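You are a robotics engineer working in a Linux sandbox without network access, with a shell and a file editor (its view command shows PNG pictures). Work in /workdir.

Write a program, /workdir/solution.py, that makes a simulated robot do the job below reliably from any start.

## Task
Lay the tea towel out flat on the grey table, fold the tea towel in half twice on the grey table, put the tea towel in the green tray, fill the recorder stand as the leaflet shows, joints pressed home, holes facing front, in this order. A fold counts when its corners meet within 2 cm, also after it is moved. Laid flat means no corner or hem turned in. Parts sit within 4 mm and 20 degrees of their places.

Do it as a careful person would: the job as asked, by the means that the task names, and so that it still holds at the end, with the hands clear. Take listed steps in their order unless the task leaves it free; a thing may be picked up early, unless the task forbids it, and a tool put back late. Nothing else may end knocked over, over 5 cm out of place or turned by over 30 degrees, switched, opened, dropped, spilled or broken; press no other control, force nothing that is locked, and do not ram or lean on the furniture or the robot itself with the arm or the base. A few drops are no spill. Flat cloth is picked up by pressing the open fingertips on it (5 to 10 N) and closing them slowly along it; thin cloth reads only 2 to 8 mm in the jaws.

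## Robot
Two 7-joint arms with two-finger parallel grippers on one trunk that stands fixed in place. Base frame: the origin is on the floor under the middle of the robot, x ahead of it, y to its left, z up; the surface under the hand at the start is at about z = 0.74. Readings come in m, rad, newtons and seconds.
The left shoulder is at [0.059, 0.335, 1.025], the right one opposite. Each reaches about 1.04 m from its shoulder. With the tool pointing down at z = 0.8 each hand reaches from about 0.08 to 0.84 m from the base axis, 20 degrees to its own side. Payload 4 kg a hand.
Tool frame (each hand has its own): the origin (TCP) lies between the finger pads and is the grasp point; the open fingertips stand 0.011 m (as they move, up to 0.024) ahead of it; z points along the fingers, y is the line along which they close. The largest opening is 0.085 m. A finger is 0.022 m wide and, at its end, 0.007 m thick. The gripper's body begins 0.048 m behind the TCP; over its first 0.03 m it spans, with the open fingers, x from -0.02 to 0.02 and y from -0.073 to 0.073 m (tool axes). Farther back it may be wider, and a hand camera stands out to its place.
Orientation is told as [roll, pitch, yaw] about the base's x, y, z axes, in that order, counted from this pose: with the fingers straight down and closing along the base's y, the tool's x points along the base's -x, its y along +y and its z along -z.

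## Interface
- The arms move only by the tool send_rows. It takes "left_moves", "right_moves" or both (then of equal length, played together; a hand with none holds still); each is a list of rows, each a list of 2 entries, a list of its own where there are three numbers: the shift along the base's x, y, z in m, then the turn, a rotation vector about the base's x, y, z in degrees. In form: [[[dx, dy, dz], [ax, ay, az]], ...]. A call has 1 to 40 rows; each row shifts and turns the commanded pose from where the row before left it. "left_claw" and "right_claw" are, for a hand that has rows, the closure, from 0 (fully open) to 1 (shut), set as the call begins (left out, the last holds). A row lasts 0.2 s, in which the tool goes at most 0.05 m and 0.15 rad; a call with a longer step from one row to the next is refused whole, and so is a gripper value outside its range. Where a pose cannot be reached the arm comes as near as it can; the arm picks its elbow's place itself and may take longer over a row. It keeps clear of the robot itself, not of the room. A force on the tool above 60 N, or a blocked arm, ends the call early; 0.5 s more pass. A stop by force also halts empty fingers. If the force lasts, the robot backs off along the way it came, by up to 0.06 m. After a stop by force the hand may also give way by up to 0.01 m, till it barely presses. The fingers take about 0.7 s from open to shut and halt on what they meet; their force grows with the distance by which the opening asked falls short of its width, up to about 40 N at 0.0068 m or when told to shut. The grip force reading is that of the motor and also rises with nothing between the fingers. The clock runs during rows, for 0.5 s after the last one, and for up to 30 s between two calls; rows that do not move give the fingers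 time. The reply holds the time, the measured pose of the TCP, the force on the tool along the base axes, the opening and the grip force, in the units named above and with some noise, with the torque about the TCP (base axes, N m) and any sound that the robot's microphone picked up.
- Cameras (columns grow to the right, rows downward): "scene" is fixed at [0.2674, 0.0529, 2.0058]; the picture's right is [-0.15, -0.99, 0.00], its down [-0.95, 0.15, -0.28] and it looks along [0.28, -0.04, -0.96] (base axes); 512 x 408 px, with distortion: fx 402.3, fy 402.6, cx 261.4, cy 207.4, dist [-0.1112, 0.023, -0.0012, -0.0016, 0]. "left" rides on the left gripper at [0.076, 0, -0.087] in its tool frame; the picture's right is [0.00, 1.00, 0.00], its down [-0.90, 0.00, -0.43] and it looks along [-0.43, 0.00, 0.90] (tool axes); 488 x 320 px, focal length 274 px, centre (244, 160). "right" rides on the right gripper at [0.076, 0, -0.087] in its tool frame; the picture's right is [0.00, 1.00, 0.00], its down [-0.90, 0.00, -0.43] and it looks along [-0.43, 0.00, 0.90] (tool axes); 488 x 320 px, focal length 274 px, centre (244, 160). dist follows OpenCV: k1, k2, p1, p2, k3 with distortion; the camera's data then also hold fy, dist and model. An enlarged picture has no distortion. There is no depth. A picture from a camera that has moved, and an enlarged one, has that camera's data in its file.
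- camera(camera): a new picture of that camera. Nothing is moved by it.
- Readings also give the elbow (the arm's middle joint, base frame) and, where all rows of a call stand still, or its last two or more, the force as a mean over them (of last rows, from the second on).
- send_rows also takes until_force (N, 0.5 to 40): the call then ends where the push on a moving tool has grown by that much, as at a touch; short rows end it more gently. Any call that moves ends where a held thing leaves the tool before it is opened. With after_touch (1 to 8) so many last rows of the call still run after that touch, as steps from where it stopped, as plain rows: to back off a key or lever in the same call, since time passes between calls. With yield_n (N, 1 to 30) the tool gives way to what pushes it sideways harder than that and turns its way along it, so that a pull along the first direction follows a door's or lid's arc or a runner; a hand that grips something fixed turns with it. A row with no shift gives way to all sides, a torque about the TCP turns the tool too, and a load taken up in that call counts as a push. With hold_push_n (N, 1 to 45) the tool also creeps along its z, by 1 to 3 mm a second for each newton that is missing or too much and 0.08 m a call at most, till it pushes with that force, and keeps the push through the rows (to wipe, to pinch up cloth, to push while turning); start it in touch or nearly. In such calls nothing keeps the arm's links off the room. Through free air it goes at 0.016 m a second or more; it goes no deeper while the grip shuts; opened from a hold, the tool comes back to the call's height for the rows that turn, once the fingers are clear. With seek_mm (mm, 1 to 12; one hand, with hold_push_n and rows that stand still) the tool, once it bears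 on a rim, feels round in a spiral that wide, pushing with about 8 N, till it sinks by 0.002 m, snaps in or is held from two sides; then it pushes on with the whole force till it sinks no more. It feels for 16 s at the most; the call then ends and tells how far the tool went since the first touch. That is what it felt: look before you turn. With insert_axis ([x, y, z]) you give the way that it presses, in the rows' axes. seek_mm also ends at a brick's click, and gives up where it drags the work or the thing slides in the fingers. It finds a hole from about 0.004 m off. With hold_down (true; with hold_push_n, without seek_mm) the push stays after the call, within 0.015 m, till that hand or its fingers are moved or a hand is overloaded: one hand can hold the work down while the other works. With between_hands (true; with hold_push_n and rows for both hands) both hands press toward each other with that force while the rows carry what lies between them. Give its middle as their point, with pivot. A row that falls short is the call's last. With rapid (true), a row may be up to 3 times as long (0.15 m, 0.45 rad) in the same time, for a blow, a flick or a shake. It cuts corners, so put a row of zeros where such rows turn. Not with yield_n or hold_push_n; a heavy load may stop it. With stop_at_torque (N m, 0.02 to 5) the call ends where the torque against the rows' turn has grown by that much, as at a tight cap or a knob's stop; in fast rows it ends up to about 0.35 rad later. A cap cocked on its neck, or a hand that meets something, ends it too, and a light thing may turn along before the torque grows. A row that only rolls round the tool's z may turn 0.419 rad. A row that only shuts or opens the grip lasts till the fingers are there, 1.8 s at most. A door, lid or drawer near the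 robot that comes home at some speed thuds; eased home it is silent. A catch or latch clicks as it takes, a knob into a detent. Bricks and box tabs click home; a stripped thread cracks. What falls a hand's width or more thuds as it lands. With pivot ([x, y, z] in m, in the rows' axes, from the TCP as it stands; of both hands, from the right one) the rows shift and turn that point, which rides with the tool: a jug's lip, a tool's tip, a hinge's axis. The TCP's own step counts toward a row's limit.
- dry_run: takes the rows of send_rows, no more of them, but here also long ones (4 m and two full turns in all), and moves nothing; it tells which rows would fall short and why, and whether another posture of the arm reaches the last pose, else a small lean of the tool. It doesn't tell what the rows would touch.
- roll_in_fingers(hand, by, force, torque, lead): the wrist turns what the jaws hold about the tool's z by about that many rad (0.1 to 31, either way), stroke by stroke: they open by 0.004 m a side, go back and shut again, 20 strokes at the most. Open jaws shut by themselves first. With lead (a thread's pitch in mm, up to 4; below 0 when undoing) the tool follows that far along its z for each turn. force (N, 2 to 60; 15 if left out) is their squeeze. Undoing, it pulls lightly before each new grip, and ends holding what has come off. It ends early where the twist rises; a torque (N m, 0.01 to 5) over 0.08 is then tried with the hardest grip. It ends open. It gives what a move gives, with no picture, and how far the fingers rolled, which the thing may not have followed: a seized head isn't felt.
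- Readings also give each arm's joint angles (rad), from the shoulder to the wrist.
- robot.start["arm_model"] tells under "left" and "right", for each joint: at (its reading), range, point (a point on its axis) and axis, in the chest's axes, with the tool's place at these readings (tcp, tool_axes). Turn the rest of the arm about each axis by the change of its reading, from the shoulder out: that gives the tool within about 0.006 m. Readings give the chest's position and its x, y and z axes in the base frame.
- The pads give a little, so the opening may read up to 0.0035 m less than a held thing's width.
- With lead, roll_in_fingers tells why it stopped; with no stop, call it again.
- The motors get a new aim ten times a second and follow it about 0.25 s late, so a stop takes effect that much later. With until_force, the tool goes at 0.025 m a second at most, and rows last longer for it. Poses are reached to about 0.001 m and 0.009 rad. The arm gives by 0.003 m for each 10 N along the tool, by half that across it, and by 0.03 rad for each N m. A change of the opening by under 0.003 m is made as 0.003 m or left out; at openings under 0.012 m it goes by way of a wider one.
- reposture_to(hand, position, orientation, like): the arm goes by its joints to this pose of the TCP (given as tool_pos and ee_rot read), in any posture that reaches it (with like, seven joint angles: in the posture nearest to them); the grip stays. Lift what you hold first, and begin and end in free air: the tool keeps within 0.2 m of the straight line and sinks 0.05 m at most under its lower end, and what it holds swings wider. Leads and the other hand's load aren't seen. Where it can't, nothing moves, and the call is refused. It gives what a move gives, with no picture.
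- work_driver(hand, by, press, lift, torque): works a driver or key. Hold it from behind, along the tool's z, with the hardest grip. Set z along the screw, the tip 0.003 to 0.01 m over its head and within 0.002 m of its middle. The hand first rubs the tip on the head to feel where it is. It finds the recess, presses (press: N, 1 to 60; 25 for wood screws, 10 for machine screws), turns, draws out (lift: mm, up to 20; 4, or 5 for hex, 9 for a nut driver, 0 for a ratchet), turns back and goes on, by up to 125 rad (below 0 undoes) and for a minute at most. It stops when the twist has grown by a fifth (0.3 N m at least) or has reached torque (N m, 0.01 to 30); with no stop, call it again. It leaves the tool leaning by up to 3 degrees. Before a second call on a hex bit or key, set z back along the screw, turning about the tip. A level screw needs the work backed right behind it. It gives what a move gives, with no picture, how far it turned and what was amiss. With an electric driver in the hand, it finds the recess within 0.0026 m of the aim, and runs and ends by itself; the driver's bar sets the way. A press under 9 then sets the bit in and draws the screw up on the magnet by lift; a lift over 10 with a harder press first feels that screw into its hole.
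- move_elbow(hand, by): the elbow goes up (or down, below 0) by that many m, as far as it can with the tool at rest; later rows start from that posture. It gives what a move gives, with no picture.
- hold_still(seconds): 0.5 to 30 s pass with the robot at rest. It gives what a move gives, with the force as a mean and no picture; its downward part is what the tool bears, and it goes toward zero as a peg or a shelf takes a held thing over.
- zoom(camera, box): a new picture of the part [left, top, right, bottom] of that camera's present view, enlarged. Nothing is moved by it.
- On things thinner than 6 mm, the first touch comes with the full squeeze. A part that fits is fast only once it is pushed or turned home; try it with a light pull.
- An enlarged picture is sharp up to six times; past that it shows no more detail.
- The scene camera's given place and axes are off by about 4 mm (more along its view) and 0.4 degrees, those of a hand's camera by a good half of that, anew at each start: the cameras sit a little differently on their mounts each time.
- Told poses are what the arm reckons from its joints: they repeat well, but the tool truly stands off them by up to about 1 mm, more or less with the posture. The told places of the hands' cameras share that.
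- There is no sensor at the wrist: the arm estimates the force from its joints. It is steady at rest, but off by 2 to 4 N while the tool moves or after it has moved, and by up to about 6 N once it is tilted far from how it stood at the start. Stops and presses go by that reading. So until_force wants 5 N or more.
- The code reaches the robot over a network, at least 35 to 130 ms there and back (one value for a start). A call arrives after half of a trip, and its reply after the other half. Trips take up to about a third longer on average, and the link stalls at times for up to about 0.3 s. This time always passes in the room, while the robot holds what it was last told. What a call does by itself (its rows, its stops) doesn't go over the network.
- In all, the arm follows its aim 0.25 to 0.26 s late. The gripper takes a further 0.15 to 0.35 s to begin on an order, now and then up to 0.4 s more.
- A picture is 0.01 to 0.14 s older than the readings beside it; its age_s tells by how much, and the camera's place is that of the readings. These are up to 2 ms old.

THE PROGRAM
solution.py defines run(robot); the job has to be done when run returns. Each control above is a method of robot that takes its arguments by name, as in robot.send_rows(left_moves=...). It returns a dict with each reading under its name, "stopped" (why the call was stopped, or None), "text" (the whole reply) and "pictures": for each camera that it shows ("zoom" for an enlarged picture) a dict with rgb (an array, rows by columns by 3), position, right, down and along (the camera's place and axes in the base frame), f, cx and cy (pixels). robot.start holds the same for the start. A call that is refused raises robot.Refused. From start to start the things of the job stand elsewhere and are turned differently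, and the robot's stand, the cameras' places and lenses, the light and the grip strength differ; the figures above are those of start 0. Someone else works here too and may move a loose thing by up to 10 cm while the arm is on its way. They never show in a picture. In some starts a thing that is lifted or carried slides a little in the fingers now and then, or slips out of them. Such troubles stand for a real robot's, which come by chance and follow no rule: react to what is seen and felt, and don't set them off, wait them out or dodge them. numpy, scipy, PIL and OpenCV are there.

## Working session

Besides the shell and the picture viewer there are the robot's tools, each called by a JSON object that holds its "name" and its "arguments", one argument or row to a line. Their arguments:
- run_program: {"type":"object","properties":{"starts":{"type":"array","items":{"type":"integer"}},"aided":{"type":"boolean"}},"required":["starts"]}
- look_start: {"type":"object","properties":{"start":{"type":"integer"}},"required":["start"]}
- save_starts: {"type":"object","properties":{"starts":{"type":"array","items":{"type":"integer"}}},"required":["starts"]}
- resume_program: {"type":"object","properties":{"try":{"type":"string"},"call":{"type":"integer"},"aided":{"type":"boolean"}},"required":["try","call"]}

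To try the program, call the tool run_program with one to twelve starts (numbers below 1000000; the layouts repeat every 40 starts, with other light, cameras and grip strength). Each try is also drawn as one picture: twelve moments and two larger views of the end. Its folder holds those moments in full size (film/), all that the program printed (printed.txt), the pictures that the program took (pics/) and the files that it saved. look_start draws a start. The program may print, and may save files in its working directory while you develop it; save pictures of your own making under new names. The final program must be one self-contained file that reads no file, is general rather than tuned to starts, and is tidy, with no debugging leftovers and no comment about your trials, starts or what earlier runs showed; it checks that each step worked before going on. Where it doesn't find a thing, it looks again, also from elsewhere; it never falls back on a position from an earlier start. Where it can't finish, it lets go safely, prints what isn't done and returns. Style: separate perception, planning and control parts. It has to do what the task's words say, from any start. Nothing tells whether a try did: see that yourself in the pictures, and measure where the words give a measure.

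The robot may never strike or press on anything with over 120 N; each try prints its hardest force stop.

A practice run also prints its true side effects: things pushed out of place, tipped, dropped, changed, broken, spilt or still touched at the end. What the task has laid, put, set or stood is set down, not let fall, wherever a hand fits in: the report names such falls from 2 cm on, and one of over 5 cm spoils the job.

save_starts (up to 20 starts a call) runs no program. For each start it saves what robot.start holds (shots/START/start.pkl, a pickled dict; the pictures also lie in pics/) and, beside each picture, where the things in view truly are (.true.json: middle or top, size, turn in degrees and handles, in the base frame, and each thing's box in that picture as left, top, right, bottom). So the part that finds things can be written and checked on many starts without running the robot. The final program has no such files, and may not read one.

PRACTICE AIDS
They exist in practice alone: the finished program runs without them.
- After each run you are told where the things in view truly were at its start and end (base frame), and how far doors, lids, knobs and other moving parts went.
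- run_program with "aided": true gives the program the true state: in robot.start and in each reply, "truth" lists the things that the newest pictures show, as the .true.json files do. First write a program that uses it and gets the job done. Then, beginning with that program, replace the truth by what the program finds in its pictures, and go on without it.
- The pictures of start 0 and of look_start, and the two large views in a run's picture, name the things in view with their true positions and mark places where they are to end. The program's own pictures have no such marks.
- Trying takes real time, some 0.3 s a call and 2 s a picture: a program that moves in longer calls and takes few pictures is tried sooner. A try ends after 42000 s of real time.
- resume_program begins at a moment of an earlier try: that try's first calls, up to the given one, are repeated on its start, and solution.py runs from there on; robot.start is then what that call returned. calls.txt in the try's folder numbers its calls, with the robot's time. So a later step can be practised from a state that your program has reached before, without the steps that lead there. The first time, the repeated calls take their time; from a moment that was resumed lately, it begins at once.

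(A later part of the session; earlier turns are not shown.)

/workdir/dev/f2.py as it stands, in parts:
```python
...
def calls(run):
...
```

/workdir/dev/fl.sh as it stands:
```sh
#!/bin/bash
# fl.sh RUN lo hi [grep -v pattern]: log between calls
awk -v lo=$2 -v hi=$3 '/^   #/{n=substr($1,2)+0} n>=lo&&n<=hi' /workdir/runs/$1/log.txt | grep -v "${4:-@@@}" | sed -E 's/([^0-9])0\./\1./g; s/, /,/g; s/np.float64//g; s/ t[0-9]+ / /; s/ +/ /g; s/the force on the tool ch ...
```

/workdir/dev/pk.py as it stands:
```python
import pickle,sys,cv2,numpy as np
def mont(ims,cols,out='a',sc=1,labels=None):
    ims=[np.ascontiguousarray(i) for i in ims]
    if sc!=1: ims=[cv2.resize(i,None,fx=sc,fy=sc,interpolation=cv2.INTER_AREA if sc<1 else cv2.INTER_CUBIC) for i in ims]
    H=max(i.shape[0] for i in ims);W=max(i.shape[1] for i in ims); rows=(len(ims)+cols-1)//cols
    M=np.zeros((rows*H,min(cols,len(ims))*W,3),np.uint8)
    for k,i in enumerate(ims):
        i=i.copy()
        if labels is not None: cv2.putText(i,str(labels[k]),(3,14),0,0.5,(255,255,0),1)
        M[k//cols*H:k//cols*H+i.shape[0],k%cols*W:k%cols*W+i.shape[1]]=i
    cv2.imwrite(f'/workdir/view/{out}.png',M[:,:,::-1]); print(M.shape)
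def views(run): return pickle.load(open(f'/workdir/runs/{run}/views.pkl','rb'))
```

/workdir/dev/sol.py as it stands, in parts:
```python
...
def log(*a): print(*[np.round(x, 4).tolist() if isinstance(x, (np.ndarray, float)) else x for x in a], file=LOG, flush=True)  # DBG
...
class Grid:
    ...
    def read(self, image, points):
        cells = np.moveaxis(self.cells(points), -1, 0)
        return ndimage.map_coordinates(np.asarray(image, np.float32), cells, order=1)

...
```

```bash
cd /workdir; cat dev/tq.py; for p in 099 100; do python dev/tq.py $p | cut -c1-700; done; sed -n 1,195p src/30_towel.py
```

```text
"""one line per towel run: tq.py PREFIX"""
import sys,glob,re
for d in sorted(sum((glob.glob(f'/workdir/runs/{p}*') for p in sys.argv[1:]),[])):
    L=open(d+'/log.txt').read().splitlines(); o=[];n=''; last=''
    for i,l in enumerate(L):
        s=l.strip()
        if s.startswith('NOTE [') : break
        if s.startswith('#'): n=s.split()[0]
        elif s.startswith('SEE'):
            A=float(s.split()[2])/.1139; last='%d'%round(100*A)
            if A>.96 and not any(x.startswith('HEM') for x in L[i+1:i+8]): o.append('FLAT%s(%s)'%(n,L[i+1].split()[2] if L[i+1].startswith('TRUE') else ''))
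            if .2<A<.29 and not any(x.startswith('HEM') for x in L[i+1:i+8]) and L[i+1:] and L[i+1].startswith('TRUE') and any('FLAT' in x for x in o): o.append('Q%d'%max(eval(L[i+1][L[i+1].index('['):])))
        elif s.startswith('HEM ->'): a=s.split(); o.append(last+('F' if a[2]=='1' else 'N')+a[3][:4])
        elif s.startswith(('TROUBLE','SHORT')) or 'Error' in s or 'Trouble:' in s: o.append(n+' '+re.sub(r'TROUBLE|stopped in row \d+|; the com.*','',s)[:70])
    k=int(d.split('start')[1]); print(k,'L%d'%(k%40),*o,'end',n)
105 L25 29Fstra 35Flaid 73Fdraw 74Ndraw 93Nlaid FLAT#137(0.99) Q21 Q25 Q26 Q19 Q18 end #282
106 L26 26Fshif 37Fstra 41Flaid 96Fdraw FLAT#102(0.98) FLAT#112(0.99) Q12 Q15 Q9 Q7 end #237
107 L27 31Fstra 35Flaid 79Fdraw 88Nleft 90Flaid FLAT#130(0.97) 99NiroR FLAT#142(0.97) 99FiroR FLAT#151(0.97) FLAT#161(0.98) Q7 Q14 #265  the crease could not be taken end #281
108 L28 32Fstra 39Flaid 73Fdraw 96Nleft 96Ndraw 97Nlaid 97Nleft 95Fdraw 94Ftowe 95Flaid 82Fdraw 101Ndraw FLAT#242(1.0) 101FiroL FLAT#249(1.0) 101FiroL 101Nlaid 97Nleft 95Fdraw 94Ftowe 93Flaid 79Fdraw 100Ndraw FLAT#373(1.0) 100FiroL FLAT#380(1.0) 100NiroL FLAT#387(1.0) 100FiroL 100Nlaid FLAT#424(0.97) 98FiroL FLAT#433(1.0) FLAT#442(1.0) FLAT#451(1.0) Q12 Q11 Q16 Q15 end #580
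109 L29 32Fshif 34Fstra 36Flaid 92Fdraw FLAT#101(1.0) 100FiroL FLAT#108(1.0) FLAT#118(1.0) Q8 Q14 Q10 Q9 end #240
111 L31 32Fstra 42Flaid 99Fdraw FLAT#90(0.99) FLAT#100(0.99) Q7 Q11 Q13 Q9 Q8 end #232
113 L33 33Fstra 35Flaid 94Fdraw FLAT#98(1.0) FLAT#107(1.0) Q5 Q13 Q5 Q6 end #234
115 L35 27Fstra 35Flaid 81Fdraw 86Ndraw 95Nlaid FLAT#133(0.97) 100NiroL FLAT#142(0.97) FLAT#152(0.99) Q9 Q14 Q13 Q15 Q12 end #278
116 L36 30Fstra 38Flaid 101Fdraw FLAT#91(0.99) 101NiroR FLAT#100(0.99) 101FiroR FLAT#109(0.99) Q10 Q12 Q16 Q15 end #232
118 L38 32Fstra 34Flaid 68Fdraw 79Nleft 79Nrigh 68Flaid 82Fdraw 86Ndraw 92Nlaid FLAT#205(0.98) 99NiroL FLAT#212(0.98) FLAT#221(1.0) Q7 Q11 Q11 Q12 end #358
119 L39 25Fstra 26Flaid 67Fdraw 79Nleft 80Nrigh 81Ftowe 86Flaid 87Fdraw FLAT#168(0.98) FLAT#177(0.99) Q6 Q13 Q9 Q9 end #304
56 L16 33Fstra 35Flaid 80Fdraw 89Nleft 89Nrigh 97Ndraw FLAT#130(0.98) 98NiroL FLAT#137(0.98) Q5 Q10 Q7 Q8 end #261
160 L0 31Fshif 37Fpull 41Fmiss 41Fpull 42Nshif 43Npull 44Nlaid 43Nleft 50Fshif 45Fshif 49Fpull 52Flaid 78Fdraw 100Ndraw FLAT#253(0.99) 100FiroL FLAT#260(0.99) Q14 Q15 Q19 Q17 Q18 end #397
162 L2 27Fshif 27Fpull 31Flaid 54Fdraw 55Npull 57Npull 61Npull 61Npull 61Fshif 53Fpull 56Flaid 52Fdraw 61Flaid 81Fdraw 84Ndraw 91Nlaid 96Ndraw 99Fdraw FLAT#313(1.0) Q10 Q12 Q15 #428  the crease could not be taken end #447
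173 L13 27Fshif 36Fpull 39Flaid 68Fdraw 86Ndraw 94Nlaid FLAT#142(0.99) 99FiroL FLAT#149(0.99) 99NiroR FLAT#160(0.99) FLAT#170(1.0) Q14 Q14 Q13 Q14 end #304
174 L14 31Fstra 36Flaid 82Fdraw FLAT#88(0.99) FLAT#97(1.0) Q10 Q12 Q14 Q14 Q15 end #238
177 L17 23Fshif 25Fpull 32Flaid 57Fdraw 87Ndraw 92Nlaid 97Nleft 91Nrigh 94Fdraw FLAT#180(0.95) 96FiroL 96NiroL FLAT#194(0.95) 96NiroR FLAT#206(0.95) 96NiroL 97Ftowe 99Flaid 83Fdraw FLAT#265(0.98) FLAT#277(0.98) Q8 Q16 Q15 Q11 Q10 end #421
179 L19 30Fstra 36Flaid 89Fdraw 102Ndraw FLAT#111(0.98) 103FiroL FLAT#120(0.98) 103FiroL 103Nlaid 104Ndraw 104Fdraw FLAT#189(0.99) 104FiroL FLAT#198(0.99) 104FiroL 104Flaid 102Fdraw 101Ndraw 102Nlaid 103Ndraw 104Fdraw FLAT#316(1.0) 104FiroL FLAT#325(1.0) 104FiroL 104Flaid 106Fdraw 104Ndraw FLAT#391(0.98) 104FiroL FLAT#398(0.98) 104FiroL 104Nlaid 105Ndraw 105Fdraw FLAT#460(1.0) 104FiroL FLAT#467(1.0) 105FiroL FLAT#474(1.0) #474  the towel does not lie flat end #491
182 L22 27Fstra 32Flaid 94Fdraw FLAT#88(0.99) 100NiroR FLAT#97(0.99) FLAT#107(1.0) Q9 Q11 Q13 Q13 end #235
189 L29 31Fstra 33Flaid 80Fdraw 91Ndraw FLAT#101(0.98) FLAT#111(1.0) Q21 Q29 Q25 Q25 end #239
190 L30 26Fshif 30Fpull 44Fstra 45Flaid 69Fdraw FLAT#109(0.99) FLAT#119(1.0) Q11 Q14 Q14 #225  carrying  (right hand): the held thing left the tool Q19 Q17 end #259
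196 L36 29Fstra 41Flaid FLAT#76(0.98) 101NiroR FLAT#85(0.98) 101FiroR FLAT#94(0.98) FLAT#103(0.97) Q13 Q23 Q9 Q11 end #233
197 L37 27Fshif 25Fpull 47Flaid 55Fdraw 72Nleft 92Ndraw 96Nlaid 98Ndraw 99Fdraw FLAT#175(0.99) 99FiroL FLAT#184(0.99) Q12 Q12 Q13 Q11 end #332
199 L39 25Fstra 27Flaid 63Fdraw 77Nleft 78Nrigh 78Ftowe 84Flaid 87Fdraw FLAT#164(1.0) 101NiroL FLAT#171(1.0) FLAT#180(1.0) Q6 Q12 Q13 Q14 end #319

TOWEL_SIZE = np.array([0.39, 0.292])
HALF_SIZE = TOWEL_SIZE * [0.5, 1]
QUARTER_SIZE = TOWEL_SIZE[::-1] / 2
STRIPES = 7
OUTER_STRIPES = (0.024, 0.033)
STRIPE_WIDTH = 0.011
CLOTH_Z = TABLE_Z + 0.002


@dataclass(eq=False)
class Corner:
    """A tip of the towel's outline; `sharp` tells how like a flat corner it is, and is None for a place on a straight hem."""
    tip: np.ndarray
    inward: float
    sharp: float = None
    height: float = 0.0


@dataclass(eq=False)
class Sheet:
    """Four straight sides fitted to the towel's outline; `fault` is how far the outline strays from them."""
    corners: np.ndarray
    fault: float

    @property
    def middles(self):
        """The middles of the far, left, near and right side."""
        return (self.corners + np.roll(self.corners, 1, 0)) / 2

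    @property
    def frame(self):
        """The middle, with its y axis through the middles of the left and right side."""
        _, left, _, right = self.middles
        return Frame((left + right) / 2, bearing(left - right) - 90)

    @property
    def size(self):
        far, left, near, right = self.middles
        return np.array([length(far - near), length(left - right)])

    @property
    def sides(self):
        return np.linalg.norm(self.corners - np.roll(self.corners, 1, 0), axis=1)

    def unbent(self, depth):
        """The sheet with its near side, which droops, where it would be if it were level."""
        far, near = self.corners[[0, 3]], self.corners[[1, 2]]
        return replace(self, corners=np.array([far[0], *(far + depth * unit(near - far)), far[1]]))

    def measures(self, size, less, more):
        """Whether it is a clean oblong whose sides fall short of a size, or exceed it, by no more than given."""
        over = np.sort(self.sides) - np.sort(np.tile(size, 2))
        return -less < over.min() and over.max() < more and self.fault < 0.8 * less


class Towel:
    """The towel as a picture from above shows it; a second picture gives the heights of its tips."""

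    def __init__(self, pictures, frame, aside=None, z=CLOTH_Z, step=0.001):
        self.above, self.aside = pictures[0], aside
        self.grid = Grid(frame, (0.7, 0.7), step)
        self.yellow = mosaic(pictures, self.grid, 'yellow', z)
        cloth = cv2.morphologyEx((self.yellow > 0.5).astype(np.uint8), cv2.MORPH_OPEN, self.grid.disc(0.003))
        joined = cv2.morphologyEx(cloth, cv2.MORPH_CLOSE, self.grid.disc(0.024))
        labels, count = ndimage.label(joined)
        sizes = ndimage.sum(joined, labels, range(count + 1))
        self.mask = ndimage.binary_fill_holes((labels == np.argmax(sizes)) & (joined > 0))
        self.area = self.mask.sum() * step ** 2
        self.openness = self.area / TOWEL_SIZE.prod()
        if self.area > 0.005:
            self.yellow *= cv2.dilate(self.mask.astype(np.uint8), self.grid.disc(0.007))
            line = max(cv2.findContours(self.mask.astype(np.uint8), cv2.RETR_EXTERNAL, cv2.CHAIN_APPROX_NONE)[0], key=len)
            self.outline = self.grid.world(line[:, 0, ::-1])
            self.centre = self.grid.world(ndimage.center_of_mass(self.mask))

    def sheet(self):
        frame = self.grid.frame
        frame = Frame(self.centre, frame.angle + wrap(cv2.minAreaRect(self.outline.astype(np.float32))[2] - frame.angle, 45))
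        points, lines = frame.local(self.outline), []
        scaled = points / np.abs(points).max(0)
        for angle in range(0, 360, 90):
            out, along = heading(angle), heading(angle + 90)
            side = points[scaled @ out > 1.1 * np.abs(scaled @ along)]
            slope, offset = np.polyfit(side @ along, side @ out, 1) if len(side) > 5 else (0, 0)
            lines.append([*(out - slope * along), -offset])
        crossings = np.cross(lines, np.roll(lines, -1, 0))
        corners = frame.world(crossings[:, :2] / crossings[:, 2:])
        rim = np.concatenate([np.linspace(a, b, 200) for a, b in zip(corners, np.roll(corners, 1, 0))])
        apart = np.linalg.norm(rim[:, None] - self.outline, axis=2)
        return Sheet(corners, float(max(apart.min(0).max(), apart.min(1).max())))

    def bluntness(self):
        """How far the cloth falls short of each corner of its sheet."""
        return np.linalg.norm(self.sheet().corners[:, None] - self.outline, axis=2).min(1)

    def skew(self):
        """How much longer the diagonal from the far left tip is than the other; its tips curl up, and so seem farther out."""
        tips = self.outline[np.argmax(self.sheet().frame.local(self.outline) @ [[1, -1, -1, 1], [1, 1, -1, -1]], 0)]
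        return length(tips[0] - tips[2]) - length(tips[1] - tips[3]) - 0.004

    def is_open(self):
        return self.openness > 0.94 and self.sheet().measures(TOWEL_SIZE, 0.04, 0.02)

    def is_flat(self):
        return self.openness > 0.96 and self.sheet().measures(TOWEL_SIZE, 0.012, 0.012)

    def lies_like(self, other):
        """Whether its outline is much the same as that of an earlier view."""
        apart = np.linalg.norm(self.outline[::4, None] - other.outline[::4], axis=2)
        return max(apart.min(0).max(), apart.min(1).max()) < 0.022

    def corner_match(self, frame, turn, stripe):
        """How like a flat corner the cloth looks, with its first stripe that far from the side; 1 at best.

        The frame points inward from the tip; `turn` is 1 where a short hem ends, going anticlockwise, and -1 where it begins.
        """
        steps = np.arange(-0.011, 0.044, 0.002)
        along, across = np.meshgrid(steps, steps, indexing='ij')
        inside = (along > 0) & (across > 0)
        off_stripe = np.abs(across - stripe) - STRIPE_WIDTH / 2
        yellow = self.grid.read(self.yellow, Frame(frame.origin, frame.angle - 45 * turn).world(np.stack([along, turn * across], -1)))
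        near_tip = along + across < 0.024
        faults = [1 - yellow[inside & (off_stripe > 0.001)].mean(), 1 - yellow[inside & near_tip].mean(),
                  yellow[inside & (off_stripe < -0.001)].mean(), yellow[across < 0].mean(), yellow[along < 0].mean()]
        return 1 - float(np.dot(faults, [1, 0.5, 0.5, 1, 1]))

    def raised(self, place):
        """The point on the line of sight through a place at which both pictures show the same cloth."""
        if self.aside is None:
            return at_height(place, CLOTH_Z)
        patch = at_height(Grid(Frame(place, 0), (0.024, 0.024), 0.001).points, CLOTH_Z)
        first, pixels = self.above.sample(self.above.like('yellow'), patch)[0], self.above.pixels(patch)

        def misfit(z):
            second, seen = self.aside.sample(self.aside.like('yellow'), self.above.on_plane(pixels, z))
            return np.abs(first - second).mean() if seen.all() else 1.0

        return self.above.on_plane(self.above.pixels(at_height(place, CLOTH_Z)), min(np.arange(0, 0.05, 0.002) + TABLE_Z, key=misfit))

    def corner(self, tip, inward, turn):
        fits = []
        for stripe, more in itertools.product(OUTER_STRIPES, (-12, 12)):
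            frame = polished(Frame(tip, inward + more), lambda f: self.corner_match(f, turn, stripe), 0.003, 6)[0]
            fits.append((frame if length(frame.origin - tip) < 0.012 else Frame(tip, inward), turn, stripe))
        fit = max(fits, key=lambda fit: self.corner_match(*fit))
        point, inward = self.raised(fit[0].world([0.005, 0])), fit[0].angle
        return Corner(point[:2] - 0.005 * heading(inward), inward, self.corner_match(*fit), point[2] - TABLE_Z)

    def tips(self):
        """The outline's pointed places, as their number in it and their inward direction."""
        line, span = self.outline, int(0.014 / self.grid.step)
        back, ahead = unit(np.roll(line, span, 0) - line), unit(np.roll(line, -span, 0) - line)
        bend = np.degrees(np.arctan2(ahead[:, 0] * back[:, 1] - ahead[:, 1] * back[:, 0], -(back * ahead).sum(1)))
        bend = ndimage.gaussian_filter1d(bend, 2, mode='wrap')
        peaks = np.flatnonzero((bend == ndimage.maximum_filter1d(bend, 2 * span, mode='wrap')) & (bend > 30))
        return [(i, bearing(ahead[i] - back[i]) + 90) for i in peaks]

    def stripe_ends(self):
        """1 at each place of the outline where a stripe runs out, and below 0 where one runs along it."""
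        along = unit(np.roll(self.outline, -6, 0) - np.roll(self.outline, 6, 0))
        white = self.grid.read(self.yellow, self.outline + 0.004 * along[:, ::-1] * [-1, 1]) < 0.5
        marks = np.zeros(len(white))
        for run, in ndimage.find_objects(ndimage.label(white)[0]):
            size = (run.stop - run.start) * self.grid.step
            marks[(run.start + run.stop) // 2] = float(size > 0.003) if size < 0.022 else -size / 0.04
        return marks

    def corners(self):
        """Each tip taken as either end of a short hem, by its number in the outline and that end."""
        return {(i, turn): self.corner(self.outline[i], inward, turn) for i, inward in self.tips() for turn in (-1, 1)}

    def hems(self):
        """Pairs of tips, anticlockwise, with how like the ends of a short hem they are and whether all of it shows."""
        corners, marks, pairs = self.corners(), self.stripe_ends(), []
        for i, j in itertools.permutations({i for i, _ in corners}, 2):
            first, last = corners[i, -1], corners[j, 1]
            between = np.arange(i, i + (j - i) % len(marks)) % len(marks)
            way, chord = cv2.arcLength(self.outline[between][::5].astype(np.float32), False), length(first.tip - last.tip)
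            if 0.105 < chord < 0.32:
                stripes = marks[between].sum()
                merit = first.sharp + last.sharp - 0.2 * abs(stripes - STRIPES) - 10 * max(0, way - 0.31, 0.15 - chord)
                whole = way > 0.25 and merit > (0.65 if stripes > STRIPES - 0.5 and way < 0.307 else 1.28)
                pairs.append((first, last, merit, whole))
        return pairs

    def along_hem(self, corner, turn):
        """A place on the short hem that leads from a corner, well before the outline bends away from it."""
        start = np.argmin(np.linalg.norm(self.outline - corner.tip, axis=1))
        points = self.outline[(start - turn * np.arange(8, 300, 8)) % len(self.outline)]
        chords = np.linalg.norm(points[1:] - points[0], axis=1)
        straight = np.cumsum(np.linalg.norm(np.diff(points, axis=0), axis=1)) < chords + 0.008
        i = min(np.argmax(chords > np.clip(chords[straight].max() - 0.05, 0.16, 0.22)) + 1, len(points) - 2)
        return Corner(points[i], bearing(points[i + 1] - points[i - 4]) - 90 * turn)
```

```bash
cd /workdir; grep -a "^SEE\|^TRUE\|HEM ->" runs/100_start179/log.txt | sed -n 7,75p | cut -c1-130 | paste - - - | cut -c1-250; cat dev/m.py
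```

```text
SEE area 0.101 sides [0.2543, 0.3641, 0.3005, 0.3684] fault 0.0259 skew -0.0275	TRUE open 0.85 top 0.766 03 12 01 23 02 13 [352, 350, 290, 244, 465, 413]	HEM -> 1 drawn
SEE area 0.1161 sides [0.2925, 0.3994, 0.2989, 0.3842] fault 0.0192 skew -0.0312	TRUE open 0.97 top 0.752 03 12 01 23 02 13 [371, 379, 292, 265, 489, 444]	HEM -> -1 drawn
SEE area 0.1168 sides [0.2903, 0.401, 0.3003, 0.3879] fault 0.0182 skew -0.0288	TRUE open 0.98 top 0.752 03 12 01 23 02 13 [372, 381, 296, 267, 491, 448]	HEM -> 1 iroL
SEE area 0.1173 sides [0.2942, 0.4, 0.2979, 0.3902] fault 0.0173 skew -0.0288	TRUE open 0.98 top 0.756 03 12 01 23 02 13 [376, 384, 293, 274, 491, 457]	HEM -> 1 iroL
SEE area 0.1172 sides [0.2948, 0.3989, 0.298, 0.3899] fault 0.0166 skew -0.0272	TRUE open 0.98 top 0.756 03 12 01 23 02 13 [378, 385, 294, 277, 492, 460]	HEM -> -1 laid
SEE area 0.1182 sides [0.2967, 0.4, 0.2986, 0.3916] fault 0.0184 skew -0.0213	TRUE open 0.99 top 0.75 03 12 01 23 02 13 [374, 387, 294, 271, 491, 456]	HEM -> -1 drawn
SEE area 0.1185 sides [0.2984, 0.3996, 0.2967, 0.3948] fault 0.018 skew -0.0246	TRUE open 1.0 top 0.75 03 12 01 23 02 13 [374, 391, 292, 272, 492, 458]	HEM -> 1 drawn
SEE area 0.1179 sides [0.2967, 0.3988, 0.2997, 0.3892] fault 0.0158 skew -0.0172	TRUE open 0.99 top 0.749 03 12 01 23 02 13 [379, 387, 293, 273, 490, 463]	HEM -> 1 iroL
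SEE area 0.1183 sides [0.2969, 0.4, 0.3, 0.3897] fault 0.0152 skew -0.0154	TRUE open 0.99 top 0.749 03 12 01 23 02 13 [379, 387, 293, 274, 490, 463]	HEM -> 1 iroL
SEE area 0.1183 sides [0.2971, 0.4001, 0.2998, 0.3896] fault 0.0156 skew -0.0165	TRUE open 0.99 top 0.749 03 12 01 23 02 13 [379, 387, 293, 274, 490, 463]	HEM -> 1 laid
SEE area 0.1167 sides [0.2935, 0.382, 0.3008, 0.4098] fault 0.0416 skew -0.0584	TRUE open 0.97 top 0.757 03 12 01 23 02 13 [351, 393, 290, 248, 494, 419]	HEM -> 1 drawn
SEE area 0.1147 sides [0.2892, 0.3866, 0.2997, 0.3998] fault 0.0469 skew -0.0435	TRUE open 0.96 top 0.759 03 12 01 23 02 13 [350, 386, 291, 240, 487, 414]	HEM -> -1 drawn
SEE area 0.1163 sides [0.2943, 0.3844, 0.3014, 0.4026] fault 0.041 skew -0.0336	TRUE open 0.97 top 0.757 03 12 01 23 02 13 [348, 394, 288, 244, 484, 424]	HEM -> -1 laid
SEE area 0.1175 sides [0.2954, 0.3945, 0.2969, 0.3979] fault 0.0208 skew -0.0275	TRUE open 0.98 top 0.751 03 12 01 23 02 13 [365, 395, 292, 269, 489, 454]	HEM -> -1 drawn
SEE area 0.1184 sides [0.2987, 0.3973, 0.2963, 0.3973] fault 0.02 skew -0.028	TRUE open 1.0 top 0.751 03 12 01 23 02 13 [373, 394, 290, 271, 492, 456]	HEM -> 1 drawn
SEE area 0.1185 sides [0.2971, 0.3997, 0.2993, 0.3934] fault 0.0177 skew -0.0189	TRUE open 1.0 top 0.749 03 12 01 23 02 13 [377, 390, 293, 272, 490, 462]	HEM -> 1 iroL
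SEE area 0.1187 sides [0.2975, 0.3995, 0.2993, 0.3942] fault 0.0174 skew -0.0202	TRUE open 1.0 top 0.749 03 12 01 23 02 13 [377, 390, 293, 273, 490, 463]	HEM -> 1 iroL
SEE area 0.1188 sides [0.2975, 0.3998, 0.2993, 0.3942] fault 0.0175 skew -0.0189	TRUE open 1.0 top 0.749 03 12 01 23 02 13 [377, 390, 293, 273, 490, 463]	HEM -> 1 laid
SEE area 0.1203 sides [0.2987, 0.4008, 0.2989, 0.4016] fault 0.0155 skew -0.0179	TRUE open 1.0 top 0.749 03 12 01 23 02 13 [380, 395, 292, 277, 495, 466]	HEM -> 1 drawn
SEE area 0.1187 sides [0.2943, 0.3997, 0.3011, 0.3951] fault 0.0149 skew -0.0226	TRUE open 1.0 top 0.749 03 12 01 23 02 13 [379, 394, 294, 273, 494, 464]	HEM -> -1 drawn
SEE area 0.1185 sides [0.2982, 0.4022, 0.3, 0.3877] fault 0.0161 skew -0.0265	TRUE open 0.98 top 0.749 03 12 01 23 02 13 [381, 388, 293, 277, 494, 462]	HEM -> 1 iroL
SEE area 0.1189 sides [0.2988, 0.4029, 0.3002, 0.388] fault 0.0158 skew -0.0262	TRUE open 0.98 top 0.749 03 12 01 23 02 13 [380, 388, 293, 278, 494, 462]	HEM -> 1 iroL
SEE area 0.119 sides [0.2993, 0.4028, 0.3, 0.3884] fault 0.0159 skew -0.0249	TRUE open 0.98 top 0.749 03 12 01 23 02 13 [380, 388, 293, 278, 494, 462]	HEM -> -1 laid
import sys; sys.path.insert(0,'/workdir/dev')
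from pk import *
ims=[];labs=[]
for a in sys.argv[3:]:
    r,c=a.split(':'); V=views(r)
    for k in c.split(','):
        v=next(v for v in V if v['call']==int(k)); ims.append(cv2.resize(v['rgb'],(488,320),interpolation=cv2.INTER_AREA)); labs.append(r.split('start')[1]+'#'+k)
mont(ims,int(sys.argv[1]),sc=float(sys.argv[2]),labels=labs)
```

```bash
cd /workdir/dev; cat pk.py | head -30; python - <<'E'
from pk import *
V=views('100_start179'); print([v['call'] for v in V if v['call']<260])
E
grep -a -B1 -A0 "^SEE" ../runs/100_start179/log.txt | grep -a " C " | sed -n 3,9p; grep -a -n -B12 "iroL" ../runs/100_start179/log.txt | sed -n 1,26p | cut -c1-170
```

```text
import pickle,sys,cv2,numpy as np
def mont(ims,cols,out='a',sc=1,labels=None):
    ims=[np.ascontiguousarray(i) for i in ims]
    if sc!=1: ims=[cv2.resize(i,None,fx=sc,fy=sc,interpolation=cv2.INTER_AREA if sc<1 else cv2.INTER_CUBIC) for i in ims]
    H=max(i.shape[0] for i in ims);W=max(i.shape[1] for i in ims); rows=(len(ims)+cols-1)//cols
    M=np.zeros((rows*H,min(cols,len(ims))*W,3),np.uint8)
    for k,i in enumerate(ims):
        i=i.copy()
        if labels is not None: cv2.putText(i,str(labels[k]),(3,14),0,0.5,(255,255,0),1)
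        M[k//cols*H:k//cols*H+i.shape[0],k%cols*W:k%cols*W+i.shape[1]]=i
    cv2.imwrite(f'/workdir/view/{out}.png',M[:,:,::-1]); print(M.shape)
def views(run): return pickle.load(open(f'/workdir/runs/{run}/views.pkl','rb'))
[12, 13, 18, 19, 21, 22, 24, 25, 29, 37, 39, 41, 53, 55, 69, 81, 83, 85, 97, 99, 101, 110, 112, 119, 121, 128, 130, 132, 146, 158, 160, 162, 171, 173, 188, 190, 197, 199, 206, 208, 210, 224, 236, 241, 243, 250, 252, 254]
      C [[307, 160, -33], [339, -126, 4], [689, -104, 4], [657, 138, 1], 0.766]
      C [[388, 232, 1], [353, -58, 4], [727, -121, 1], [749, 144, 1], 0.752]
      C [[363, 219, 1], [346, -77, 3], [726, -113, 1], [730, 154, 1], 0.752]
      C [[386, 233, 1], [370, -60, 3], [753, -94, 2], [759, 180, 1], 0.756]
      C [[411, 252, 1], [400, -42, 3], [784, -70, 2], [787, 207, 1], 0.756]
      C [[404, 209, 1], [378, -84, 5], [763, -126, 1], [773, 145, 1], 0.75]
      C [[369, 212, 1], [345, -79, 5], [735, -117, 1], [739, 155, 1], 0.75]
184-SEE area 0.1168 sides [0.2903, 0.401, 0.3003, 0.3879] fault 0.0182 skew -0.0288
185-TRUE open 0.98 top 0.752 03 12 01 23 02 13 [372, 381, 296, 267, 491, 448]
186-   #113 t239 l<[0.7107, 0.1423, 0.8494] y129 l0@84> F[0.2, -0.1, 0.1] g0.0 e[0.42, 0.24, 1.22]  
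187-      C [[363, 219, 1], [346, -77, 3], [726, -113, 1], [730, 154, 1], 0.752]
188-   #114 t240 l<[0.7123, 0.1433, 0.7705] y129 l0@73> F[1.0, -0.2, 0.6] g0.0 e[0.43, 0.24, 1.19]  
189-      C [[363, 219, 1], [346, -77, 3], [726, -113, 1], [730, 154, 1], 0.752]
190-   #115 t242 l<[0.7536, 0.1789, 0.7696] y129 l2@-26> F[0.8, 0.1, -0.1] g0.0 e[0.45, 0.26, 1.16]  
191-      C [[383, 232, 1], [366, -62, 3], [747, -99, 2], [750, 171, 1], 0.75]
192-   #116 t244 l<[0.7558, 0.1778, 0.7657] y129 l2@-20> F[-0.9, 1.3, 11.0] g0.0 e[0.45, 0.26, 1.16] 11  
193-      C [[385, 233, 1], [367, -61, 3], [747, -99, 2], [751, 170, 0], 0.751]
194-   #117 t246 l<[0.7525, 0.1792, 0.8174] y129 l2@-19> F[0.4, 0.5, 0.7] g0.0 e[0.44, 0.26, 1.18]  
195-      C [[386, 233, 1], [370, -60, 3], [753, -94, 2], [759, 180, 1], 0.756]
196:HEM -> 1 iroL
--
201-SEE area 0.1173 sides [0.2942, 0.4, 0.2979, 0.3902] fault 0.0173 skew -0.0288
202-TRUE open 0.98 top 0.756 03 12 01 23 02 13 [376, 384, 293, 274, 491, 457]
203-   #122 t258 l<[0.7344, 0.1622, 0.8514] y130 l0@40> F[0.5, -0.8, 1.0] g0.0 e[0.43, 0.23, 1.2]  
204-      C [[386, 233, 1], [370, -60, 3], [753, -94, 2], [759, 180, 1], 0.756]
205-   #123 t259 l<[0.7335, 0.1636, 0.7685] y130 l0@175> F[1.3, 0.6, 0.5] g0.0 e[0.44, 0.23, 1.17]  
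206-      C [[386, 233, 1], [370, -60, 3], [753, -94, 2], [759, 180, 1], 0.756]
207-   #124 t261 l<[0.7762, 0.1995, 0.7709] y130 l4@-14> F[1.9, 0.4, 0.7] g0.0 e[0.45, 0.25, 1.15]  
208-      C [[406, 248, 1], [393, -46, 3], [774, -78, 2], [774, 194, 1], 0.752]
209-   #125 t263 l<[0.7788, 0.1987, 0.7658] y130 l4@-12> F[-0.3, -0.7, 10.8] g0.0 e[0.45, 0.25, 1.15] 11  
210-      C [[409, 250, 1], [394, -45, 3], [774, -78, 2], [776, 191, 0], 0.751]
211-   #126 t264 l<[0.7728, 0.2005, 0.8169] y130 l4@-11> F[2.1, -0.6, -0.8] g0.0 e[0.44, 0.25, 1.18]  
212-      C [[411, 252, 1], [400, -42, 3], [784, -70, 2], [787, 207, 1], 0.756]
```

```bash
cd /workdir/dev; python m.py 3 1 100_start179:37,55,81,110,119,158; python - <<'E'
from pk import *
V=views('099_start108'); print([v['call'] for v in V if v['call']<460])
E
cp ../view/a.png ../view/b.png
```

```text
(640, 1464, 3)
[8, 9, 17, 18, 20, 21, 23, 24, 28, 36, 38, 40, 49, 51, 65, 77, 79, 81, 88, 90, 92, 106, 108, 110, 119, 121, 135, 147, 149, 151, 161, 163, 165, 174, 176, 181, 188, 190, 192, 206, 218, 223, 232, 234, 243, 250, 257, 259, 273, 285, 287, 289, 299, 301, 303, 312, 314, 321, 326, 340, 352, 354, 363, 365, 374, 381, 388, 395, 397, 411, 423, 425, 432, 434, 443, 452]
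```

View /workdir/view/b.png

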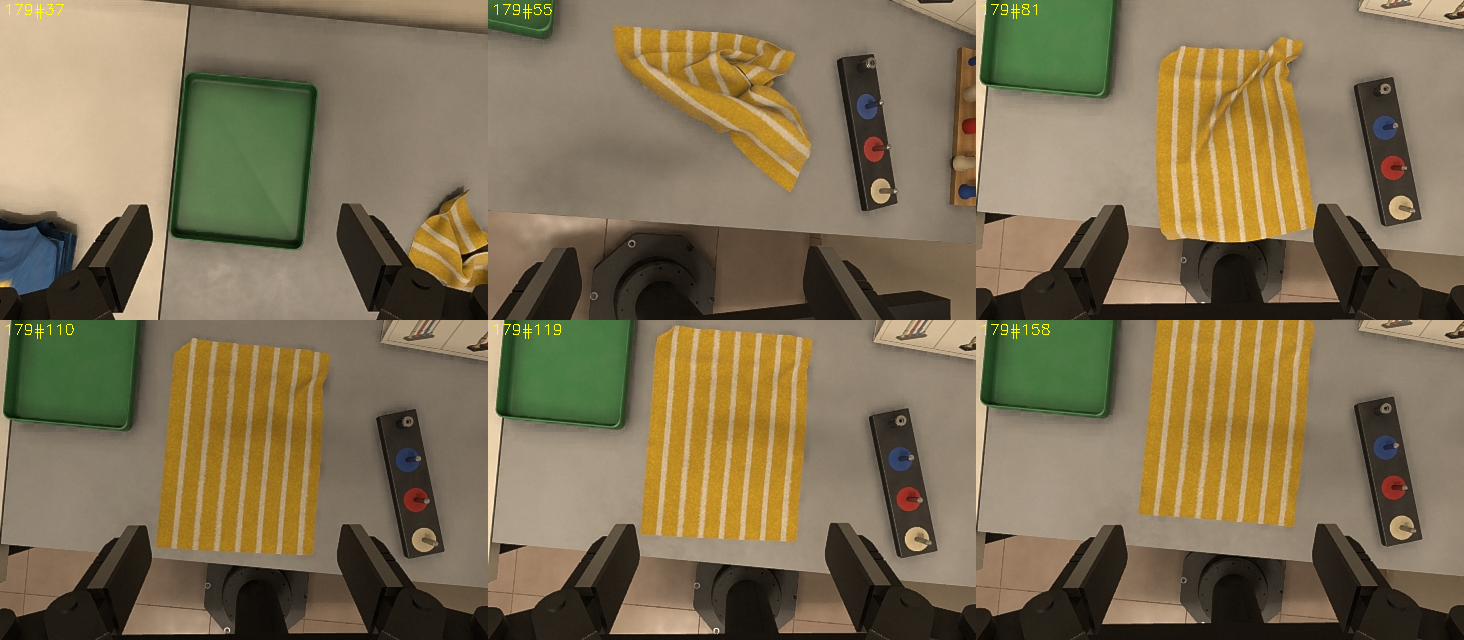

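```bash
cd /workdir; W=150 dev/fl.sh 100_start179 58 80 "XXXX" | cut -c1-170 | head -60
```

```text
 #58 l<[.5878,.1489,.765] y137 l0@-178> F[.4,-.4,.6] g.052 e[.36,.19,1.28] r<[.5882,-.0706,.7642] y199 l0@82> F[.5,2.1,.3] g.052 e[.37,-.18,1.27] 
 C [[375,-105,2],[465,-50,1],[601,-110,1],[609,180,1],.793]
 #59 l<[.5877,.1487,.7618] y137 l0@-133> F[.1,1.5,7.5] g.0524 e[.36,.19,1.28] r<[.5876,-.07,.7629] y199 l0@19> F[-1.5,1.5,7.3] g.0524 e[.37,-.18,1.27]
 C [[375,-104,2],[465,-50,1],[599,-110,1],[600,181,0],.793]
 #60 l<[.5849,.1442,.7637] y137 l0@-117> F[1.0,-.1,9.0] g.0405 e[.36,.18,1.28] r<[.5872,-.0638,.7642] y199 l0@72> F[-1.6,.9,9.7] g.0411 e[.37,-.18,1.2
 C [[375,-103,2],[465,-50,1],[596,-97,1],[593,172,0],.793]
 #61 l<[.5814,.1405,.7646] y137 l0@-88> F[.3,.6,9.9] g.0309 e[.35,.18,1.29] r<[.586,-.0592,.7649] y199 l0@-15> F[-.1,1.0,9.8] g.032 e[.36,-.17,1.27] 8
 C [[375,-103,2],[465,-50,1],[594,-87,1],[586,164,0],.793]
 #62 l<[.5787,.1369,.7653] y137 l0@-95> F[1.4,.5,9.2] g.0207 e[.35,.18,1.29] r<[.5846,-.0545,.7657] y198 l0@0> F[.0,-.2,10.1] g.0207 e[.36,-.17,1.27] 
 C [[375,-103,2],[465,-50,1],[590,-76,1],[579,157,0],.793]
 #63 l<[.5747,.1331,.766] y136 l0@-44> F[1.8,.4,8.5] g.0071 e[.35,.18,1.29] r<[.5834,-.0505,.7664] y198 l0@18> F[.7,.2,8.3] g.0105 e[.36,-.17,1.27] 8 
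 C [[375,-103,2],[465,-50,1],[586,-66,1],[570,147,0],.792]
 #64 l<[.5718,.1301,.7659] y137 l0@20> F[2.3,.3,7.6] g.0024 e[.35,.17,1.29] r<[.5817,-.0457,.7666] y199 l0@-33> F[.5,-1.3,8.6] g.0031 e[.36,-.16,1.27]
 C [[376,-102,2],[465,-49,1],[581,-55,1],[563,139,0],.792]
 #65 l<[.569,.1291,.8112] y136 l0@136> F[1.6,.2,-.5] g.0024 e[.33,.18,1.31] r<[.5786,-.0456,.8096] y199 l0@-93> F[.3,2.0,-1.0] g.0031 e[.35,-.17,1.29]
 C [[376,-102,2],[464,-49,1],[573,-57,30],[560,138,45],.805]
 #66 l<[.3117,.1581,1.1616] y130 l0@-77> F[1.2,.5,1.1] g.0024 e[.06,.34,1.45] r<[.2968,-.0159,1.1623] y219 l0@39> F[-.2,2.1,-.2] g.0031 e[.12,-.28,1.4
 C [[265,206,56],[275,-71,78],[297,-32,385],[304,168,395],1.154]
 #67 l<[.3124,.1586,1.1614] y130 l0@-140> F[1.3,.5,.6] g.0024 e[.06,.34,1.45] r<[.2973,-.0158,1.1621] y219 l0@103> F[.1,2.0,-.3] g.0031 e[.12,-.28,1.4
 C [[264,205,56],[299,-69,77],[297,-32,385],[304,169,395],1.154]
 #70 l<[.6617,.1254,.7685] y130 l0@-109> F[-.1,-.5,1.0] g.0024 e[.4,.19,1.24] r<[.6445,-.0508,.7694] y220 l0@175> F[.5,2.5,-.6] g.0031 e[.4,-.18,1.22]
 C [[310,161,-40],[332,-125,4],[647,-69,1],[654,135,2],.765]
 #71 l<[.6616,.1251,.7654] y129 l0@-89> F[-.1,-.7,3.9] g.0024 e[.4,.19,1.23] r<[.6453,-.0501,.766] y220 l0@-5> F[-.7,1.8,5.7] g.0031 e[.4,-.18,1.22] 6
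 C [[306,160,-36],[337,-127,4],[648,-69,1],[654,135,0],.764]
 #72 l<[.6655,.128,.7654] y129 l0@-72> F[.2,.5,3.9] g.0105 e[.4,.19,1.23] r<[.6479,-.0532,.7657] y220 l0@62> F[-1.6,3.4,5.9] g.0105 e[.4,-.19,1.22] 6 
 C [[306,161,-34],[338,-126,4],[654,-74,1],[655,135,1],.765]
 #73 l<[.6693,.1311,.7651] y129 l1@-87> F[-1.3,-.9,4.8] g.0218 e[.4,.2,1.23] r<[.6523,-.0572,.7658] y220 l0@85> F[-.7,2.7,6.0] g.0204 e[.41,-.19,1.22]
 C [[306,161,-32],[339,-126,4],[662,-83,1],[656,135,1],.766]
 #74 l<[.6737,.1337,.7645] y129 l0@-72> F[-.1,-.5,4.8] g.0316 e[.4,.2,1.23] r<[.656,-.0622,.765] y220 l0@78> F[.3,1.6,4.6] g.0316 e[.41,-.19,1.22] 6 
 C [[305,161,-31],[339,-126,4],[669,-93,1],[656,134,1],.766]
 #75 l<[.6782,.1376,.7632] y129 l0@-80> F[1.0,-.4,5.7] g.0422 e[.41,.2,1.22] r<[.6593,-.0659,.7641] y220 l0@-17> F[.3,.9,4.6] g.0415 e[.41,-.19,1.22] 
 C [[306,161,-31],[339,-126,4],[678,-100,1],[657,135,1],.766]
 #76 l<[.6816,.142,.7614] y129 l0@-125> F[1.1,-2.2,3.2] g.052 e[.41,.2,1.22] r<[.6615,-.0688,.7622] y220 l0@85> F[-.4,3.1,4.1] g.052 e[.41,-.2,1.21] 6
 C [[306,161,-32],[339,-126,4],[681,-106,1],[657,135,1],.766]
 #77 l<[.6816,.1428,.8192] y129 l0@-167> F[1.5,.3,.5] g.052 e[.4,.21,1.24] r<[.6616,-.0709,.8188] y220 l0@-95> F[1.3,2.0,-.5] g.0517 e[.4,-.2,1.24] 
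 C [[307,160,-33],[339,-126,4],[689,-104,4],[657,138,1],.766]
HEM -> 1 laid
 #78 l<[.6816,.179,.8197] y129 l0@-51> F[.1,.5,.9] g.052 e[.4,.23,1.25] 
 C [[307,160,-33],[339,-126,4],[689,-104,4],[657,138,1],.766]
 #79 r<[.4182,-.3697,1.1004] y180 l0@63> F[-.6,3.1,-.3] g.0517 e[.11,-.34,1.44] 
 C [[307,160,-33],[339,-126,4],[689,-104,4],[657,138,1],.766]
 #80 l<[.4346,.055,1.1516] y180 l25@-0> F[1.6,-.3,1.3] g.0847 e[.08,.27,1.44] 
 C [[307,160,-33],[339,-126,4],[689,-104,4],[657,138,1],.766]
```

```bash
cd /workdir; cat > dev/f21.py <<'E'
"""corner pinches: tip offset (out, side) before, after closing, at touch-down, after release"""
import sys,glob,re,numpy as np
rows=[]
for d in sorted(sum((glob.glob(f'/workdir/runs/{p}*') for p in sys.argv[1:]),[])):
    L=open(d+'/log.txt').read().splitlines(); calls=[]
    for i,l in enumerate(L):
        s=l.strip()
        if s.startswith('#') and L[i+1].strip().startswith('C [['):
            H={h:(np.array(eval(p))*1000,float(y),float(g)) for h,p,y,g in re.findall(r'([lr])<(\[.*?\]) y(-?\d+) .*? g([\d.]+)',s)}
            calls.append((int(s.split()[0][1:]),H,np.array(eval(L[i+1].strip()[2:])[:4])))
        if s.startswith('HEM ->') and s.endswith('laid'):
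            c=calls[-18:]
            if len(c[0][1])<2 or abs(c[0][1]['l'][2]-.052)>.003: continue
            for h in 'lr':
                p,y,g=c[0][1][h]; k=np.argmin(np.linalg.norm(c[0][2][:,:2]-p[:2],axis=1)); u=np.array([-np.sin(np.radians(y)),np.cos(np.radians(y))]); sg=np.sign((c[0][2][k,:2]-p[:2])@u)
                def off(j):
                    p,y,g=c[j][1][h]; u=sg*np.array([-np.sin(np.radians(y)),np.cos(np.radians(y))]); v=c[j][2][k,:2]-p[:2]; return int(round(v@u)),int(round(u[0]*v[1]-u[1]*v[0]))
                if np.hypot(*off(0))<65 and c[0][1][h][0][2]<767: rows.append((off(0),off(1),off(6),off(10),off(16),off(17),int(c[17][2][k,2]),round(c[7][1][h][2]*1000,1),d.split('start')[1]+h+s.split()[2],c[0][0],int(k)))
R=sorted(rows,key=lambda r:r[2][0])
print(len(R))
for lo,hi in ((-30,3),(3,7),(7,11),(11,15),(15,19),(19,50)):
    S=[r for r in R if lo<=r[2][0]<hi]; print('closed out',lo,hi,'n',len(S),'start out %.0f'%np.mean([r[0][0] for r in S]),'released out:',sorted(r[5][0] for r in S))
for r in R:
    if r[5][0]<10: print(*r)
print(np.percentile([r[0][0] for r in R],[5,25,50,75,95]))
E
python dev/f21.py 095 096 097 098 099 100
```

```text
224
closed out -30 3 n 17 start out 14 released out: [-183, -38, -22, -6, -1, 14, 20, 21, 28, 29, 30, 48, 50, 51, 59, 174, 213]
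closed out 3 7 n 6 start out 25 released out: [-39, -34, -19, 32, 33, 59]
closed out 7 11 n 13 start out 35 released out: [-105, 27, 28, 30, 32, 34, 34, 35, 35, 36, 41, 43, 105]
closed out 11 15 n 15 start out 40 released out: [-156, -28, 12, 14, 16, 31, 38, 39, 41, 41, 43, 43, 51, 57, 63]
closed out 15 19 n 57 start out 44 released out: [-275, -38, -31, -30, -29, -23, -21, -2, 0, 5, 24, 31, 32, 36, 36, 36, 37, 37, 38, 39, 39, 41, 41, 42, 42, 42, 42, 42, 42, 42, 43, 43, 43, 43, 44, 44, 44, 44, 44, 44, 44, 45, 45, 46, 46, 47, 47, 48, 49, 50, 50, 50, 51, 53, 55, 59, 126]
closed out 19 50 n 116 start out 46 released out: [-179, -175, -47, -40, -38, -37, -30, -24, -19, -18, 4, 5, 13, 15, 15, 17, 20, 28, 30, 33, 33, 34, 35, 36, 37, 38, 38, 38, 38, 38, 39, 40, 40, 40, 41, 41, 41, 41, 41, 42, 42, 42, 42, 42, 42, 42, 42, 42, 42, 42, 43, 43, 43, 43, 43, 43, 43, 43, 44, 44, 44, 44, 44, 44, 45, 45, 45, 45, 45, 45, 45, 46, 46, 46, 46, 46, 46, 47, 47, 47, 47, 47, 47, 47, 47, 48, 48, 48, 48, 48, 49, 49, 50, 50, 50, 51, 51, 51, 52, 52, 52, 52, 52, 52, 53, 53, 53, 55, 56, 60, 60, 62, 63, 67, 67, 69]
(0, 43) (1, 43) (-2, 33) (-1, 34) (-3, 31) (-6, 31) 39 3.7 120r1 159 2
(3, -2) (5, -2) (-2, -4) (-159, -37) (-183, -38) (-183, -38) 1 3.2 92r-1 440 3
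(2, -25) (1, -26) (0, -23) (0, -25) (-12, -27) (-1, -24) 28 2.0 128r1 120 2
(24, -17) (24, -17) (1, -17) (-8, -46) (-36, -45) (-38, -44) 1 2.9 118r1 126 2
(37, 6) (32, 13) (1, 13) (0, 12) (-24, 10) (-22, 12) 1 2.4 179l1 58 3
(18, -20) (19, -22) (4, -22) (-8, -12) (-34, -14) (-34, 3) 1 2.5 152r1 113 2
(27, -12) (27, -12) (4, -13) (2, -13) (-23, -13) (-19, -13) 7 2.4 179l1 213 3
(12, 26) (10, 27) (6, 30) (-11, 25) (-39, 21) (-39, -1) 1 2.7 61l1 159 3
(34, -5) (34, -4) (7, -5) (-77, 30) (-104, 31) (-105, 30) 1 2.5 125r-1 85 1
(45, -1) (44, -1) (12, -6) (-14, -5) (-41, -10) (-28, 4) 1 2.1 86r1 54 2
(47, 1) (47, 1) (14, 2) (-130, 54) (-155, 57) (-156, 56) 1 0.0 120l-1 242 0
(46, -2) (46, -2) (15, -1) (-17, 2) (-41, 2) (-38, -3) 5 2.5 137r1 64 2
(38, 3) (37, 3) (15, 2) (-4, 2) (-30, 2) (-29, -6) 1 2.3 105l1 59 3
(39, -4) (39, -4) (16, -15) (-7, -17) (-26, -18) (-23, 0) 1 2.5 137l-1 218 0
(45, 1) (46, 1) (16, 0) (17, 5) (3, 8) (5, 6) 3 1.6 162r1 63 2
(44, -4) (45, -5) (17, -5) (-10, -4) (-34, -5) (-30, -3) 1 2.5 55r1 425 2
(46, -1) (45, -1) (17, -1) (-2, -1) (-31, -2) (-31, -12) 1 2.3 92r1 389 2
(46, 1) (47, 1) (17, 0) (4, -15) (-20, -15) (-2, -23) 1 2.4 177l-1 115 0
(48, -1) (41, 0) (18, 1) (-250, -25) (-274, -22) (-275, -23) 8 1.2 120l-1 120 0
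(50, 1) (43, 1) (18, -16) (23, -28) (-1, -27) (0, -28) 1 1.2 122l-1 146 0
(47, 0) (47, 0) (18, 0) (14, -41) (-18, -46) (-21, -47) 1 1.5 152r1 61 2
(44, -1) (44, -1) (19, 0) (-10, 2) (-35, 2) (-38, 2) 1 2.5 152l-1 234 0
(48, 0) (48, 0) (20, 0) (-22, -6) (-47, -6) (-47, -3) 3 1.9 108l-1 124 0
(5, 59) (10, 58) (21, 40) (-23, 24) (-20, 15) (-18, -2) 1 2.4 133l1 309 3
(48, 2) (48, 2) (21, 0) (-22, -3) (-48, -3) (-40, -6) 1 1.9 108l-1 262 0
(12, 53) (10, 54) (22, 51) (-16, 49) (-24, 46) (-24, 48) 1 2.7 61r1 159 2
(48, 0) (48, 1) (24, 22) (-18, -66) (-47, -64) (-19, -69) 2 2.3 59r1 58 2
(47, 2) (48, 0) (24, 1) (-17, -6) (-41, -7) (-37, -3) 1 2.8 108l1 54 3
(46, 1) (46, 1) (25, -8) (-152, 69) (-178, 66) (-179, 71) 1 0.0 150r1 73 2
(39, -31) (39, -32) (29, -24) (-14, -34) (-31, -33) (-30, -13) 15 6.5 137l-1 397 0
(53, 14) (54, 14) (32, 9) (25, 19) (6, 19) (4, 28) 1 1.5 108r1 54 2
(46, -7) (47, -8) (34, -18) (23, -26) (2, -26) (5, -24) 1 2.4 115r1 57 2
(45, 2) (38, 1) (44, 39) (-155, 41) (-174, 47) (-175, 49) 4 0.0 140r1 414 0
[12.   42.   45.   47.   50.85]
```

```bash
cd /workdir; sed -e 's/,c\[0\]\[0\],int(k)))/,c[0][0],int(k),off(9),int(c[9][2][k,2]+740-c[9][1][h][0][2]+25),off(7),int(c[7][2][k,2]+740-c[7][1][h][0][2]+25)))/' -e '/^R=sorted/,$d' dev/f21.py > /tmp/f.py; cat >> /tmp/f.py <<'E'
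G=[r for r in rows if 11<=r[2][0]<30 and abs(r[2][1])<12 and r[7]>1 and abs(r[3][0])<60]
print('tucked',[(r[8],r[13][0],r[14],'|',r[11][0],r[12],'|',r[3][0],r[5][0]) for r in G if r[3][0]<3])
ok=[r for r in G if r[3][0]>=3]; print(len(ok))
for f,n in ((lambda r:r[11][0],'hang out'),(lambda r:r[12],'hang dz'),(lambda r:r[3][0],'down out'),(lambda r:r[13][0],'lift out'),(lambda r:r[14],'lift dz')): print(n,np.percentile([f(r) for r in ok],[2,10,25,50,75,90,98]))
E
python /tmp/f.py 095 096 097 098 099 100
```

```text
tucked [('122l-1', 15, -14, '|', -8, -19, '|', 1, 43), ('133l-1', 12, -11, '|', 1, -5, '|', -12, 49), ('133l-1', 13, -19, '|', -11, -19, '|', -3, 28), ('137r1', 2, -17, '|', 10, -26, '|', -17, -38), ('152l-1', 19, -7, '|', -31, -3, '|', -10, -38), ('152r1', 8, -16, '|', 12, -16, '|', -2, 17), ('41r1', 12, -16, '|', 0, -18, '|', 0, 12), ('44r1', 9, -25, '|', 5, -27, '|', -6, 51), ('55r1', 3, -15, '|', 3, -18, '|', -10, -30), ('86r1', 7, -14, '|', 4, -17, '|', -14, -28), ('92r1', 5, -12, '|', 2, -12, '|', -2, -31), ('105l1', 9, -34, '|', 4, -33, '|', -4, -29), ('107r1', 12, -14, '|', 0, -18, '|', -10, 38), ('108l1', 10, -19, '|', 8, -20, '|', -17, -37), ('108l-1', 18, -14, '|', -24, -22, '|', -22, -47), ('108l-1', 17, -15, '|', -21, -26, '|', -22, -40), ('108l1', 8, -17, '|', 7, -17, '|', -2, 20), ('116r1', 0, -5, '|', 2, -5, '|', -1, 14), ('190r1', 0, -19, '|', 3, -18, '|', -2, 44)]
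138
hang out [-25.3  -18.    -8.    10.    14.75  20.3   25.52]
hang dz [-29.52 -20.   -17.   -14.    -9.    -5.    -0.74]
down out [ 6.96 15.7  18.   20.   22.   29.   33.  ]
lift out [ 6.22  9.   11.   13.   18.   23.   25.26]
lift dz [-28.52 -21.3  -18.   -15.   -12.    -5.    -1.74]
```

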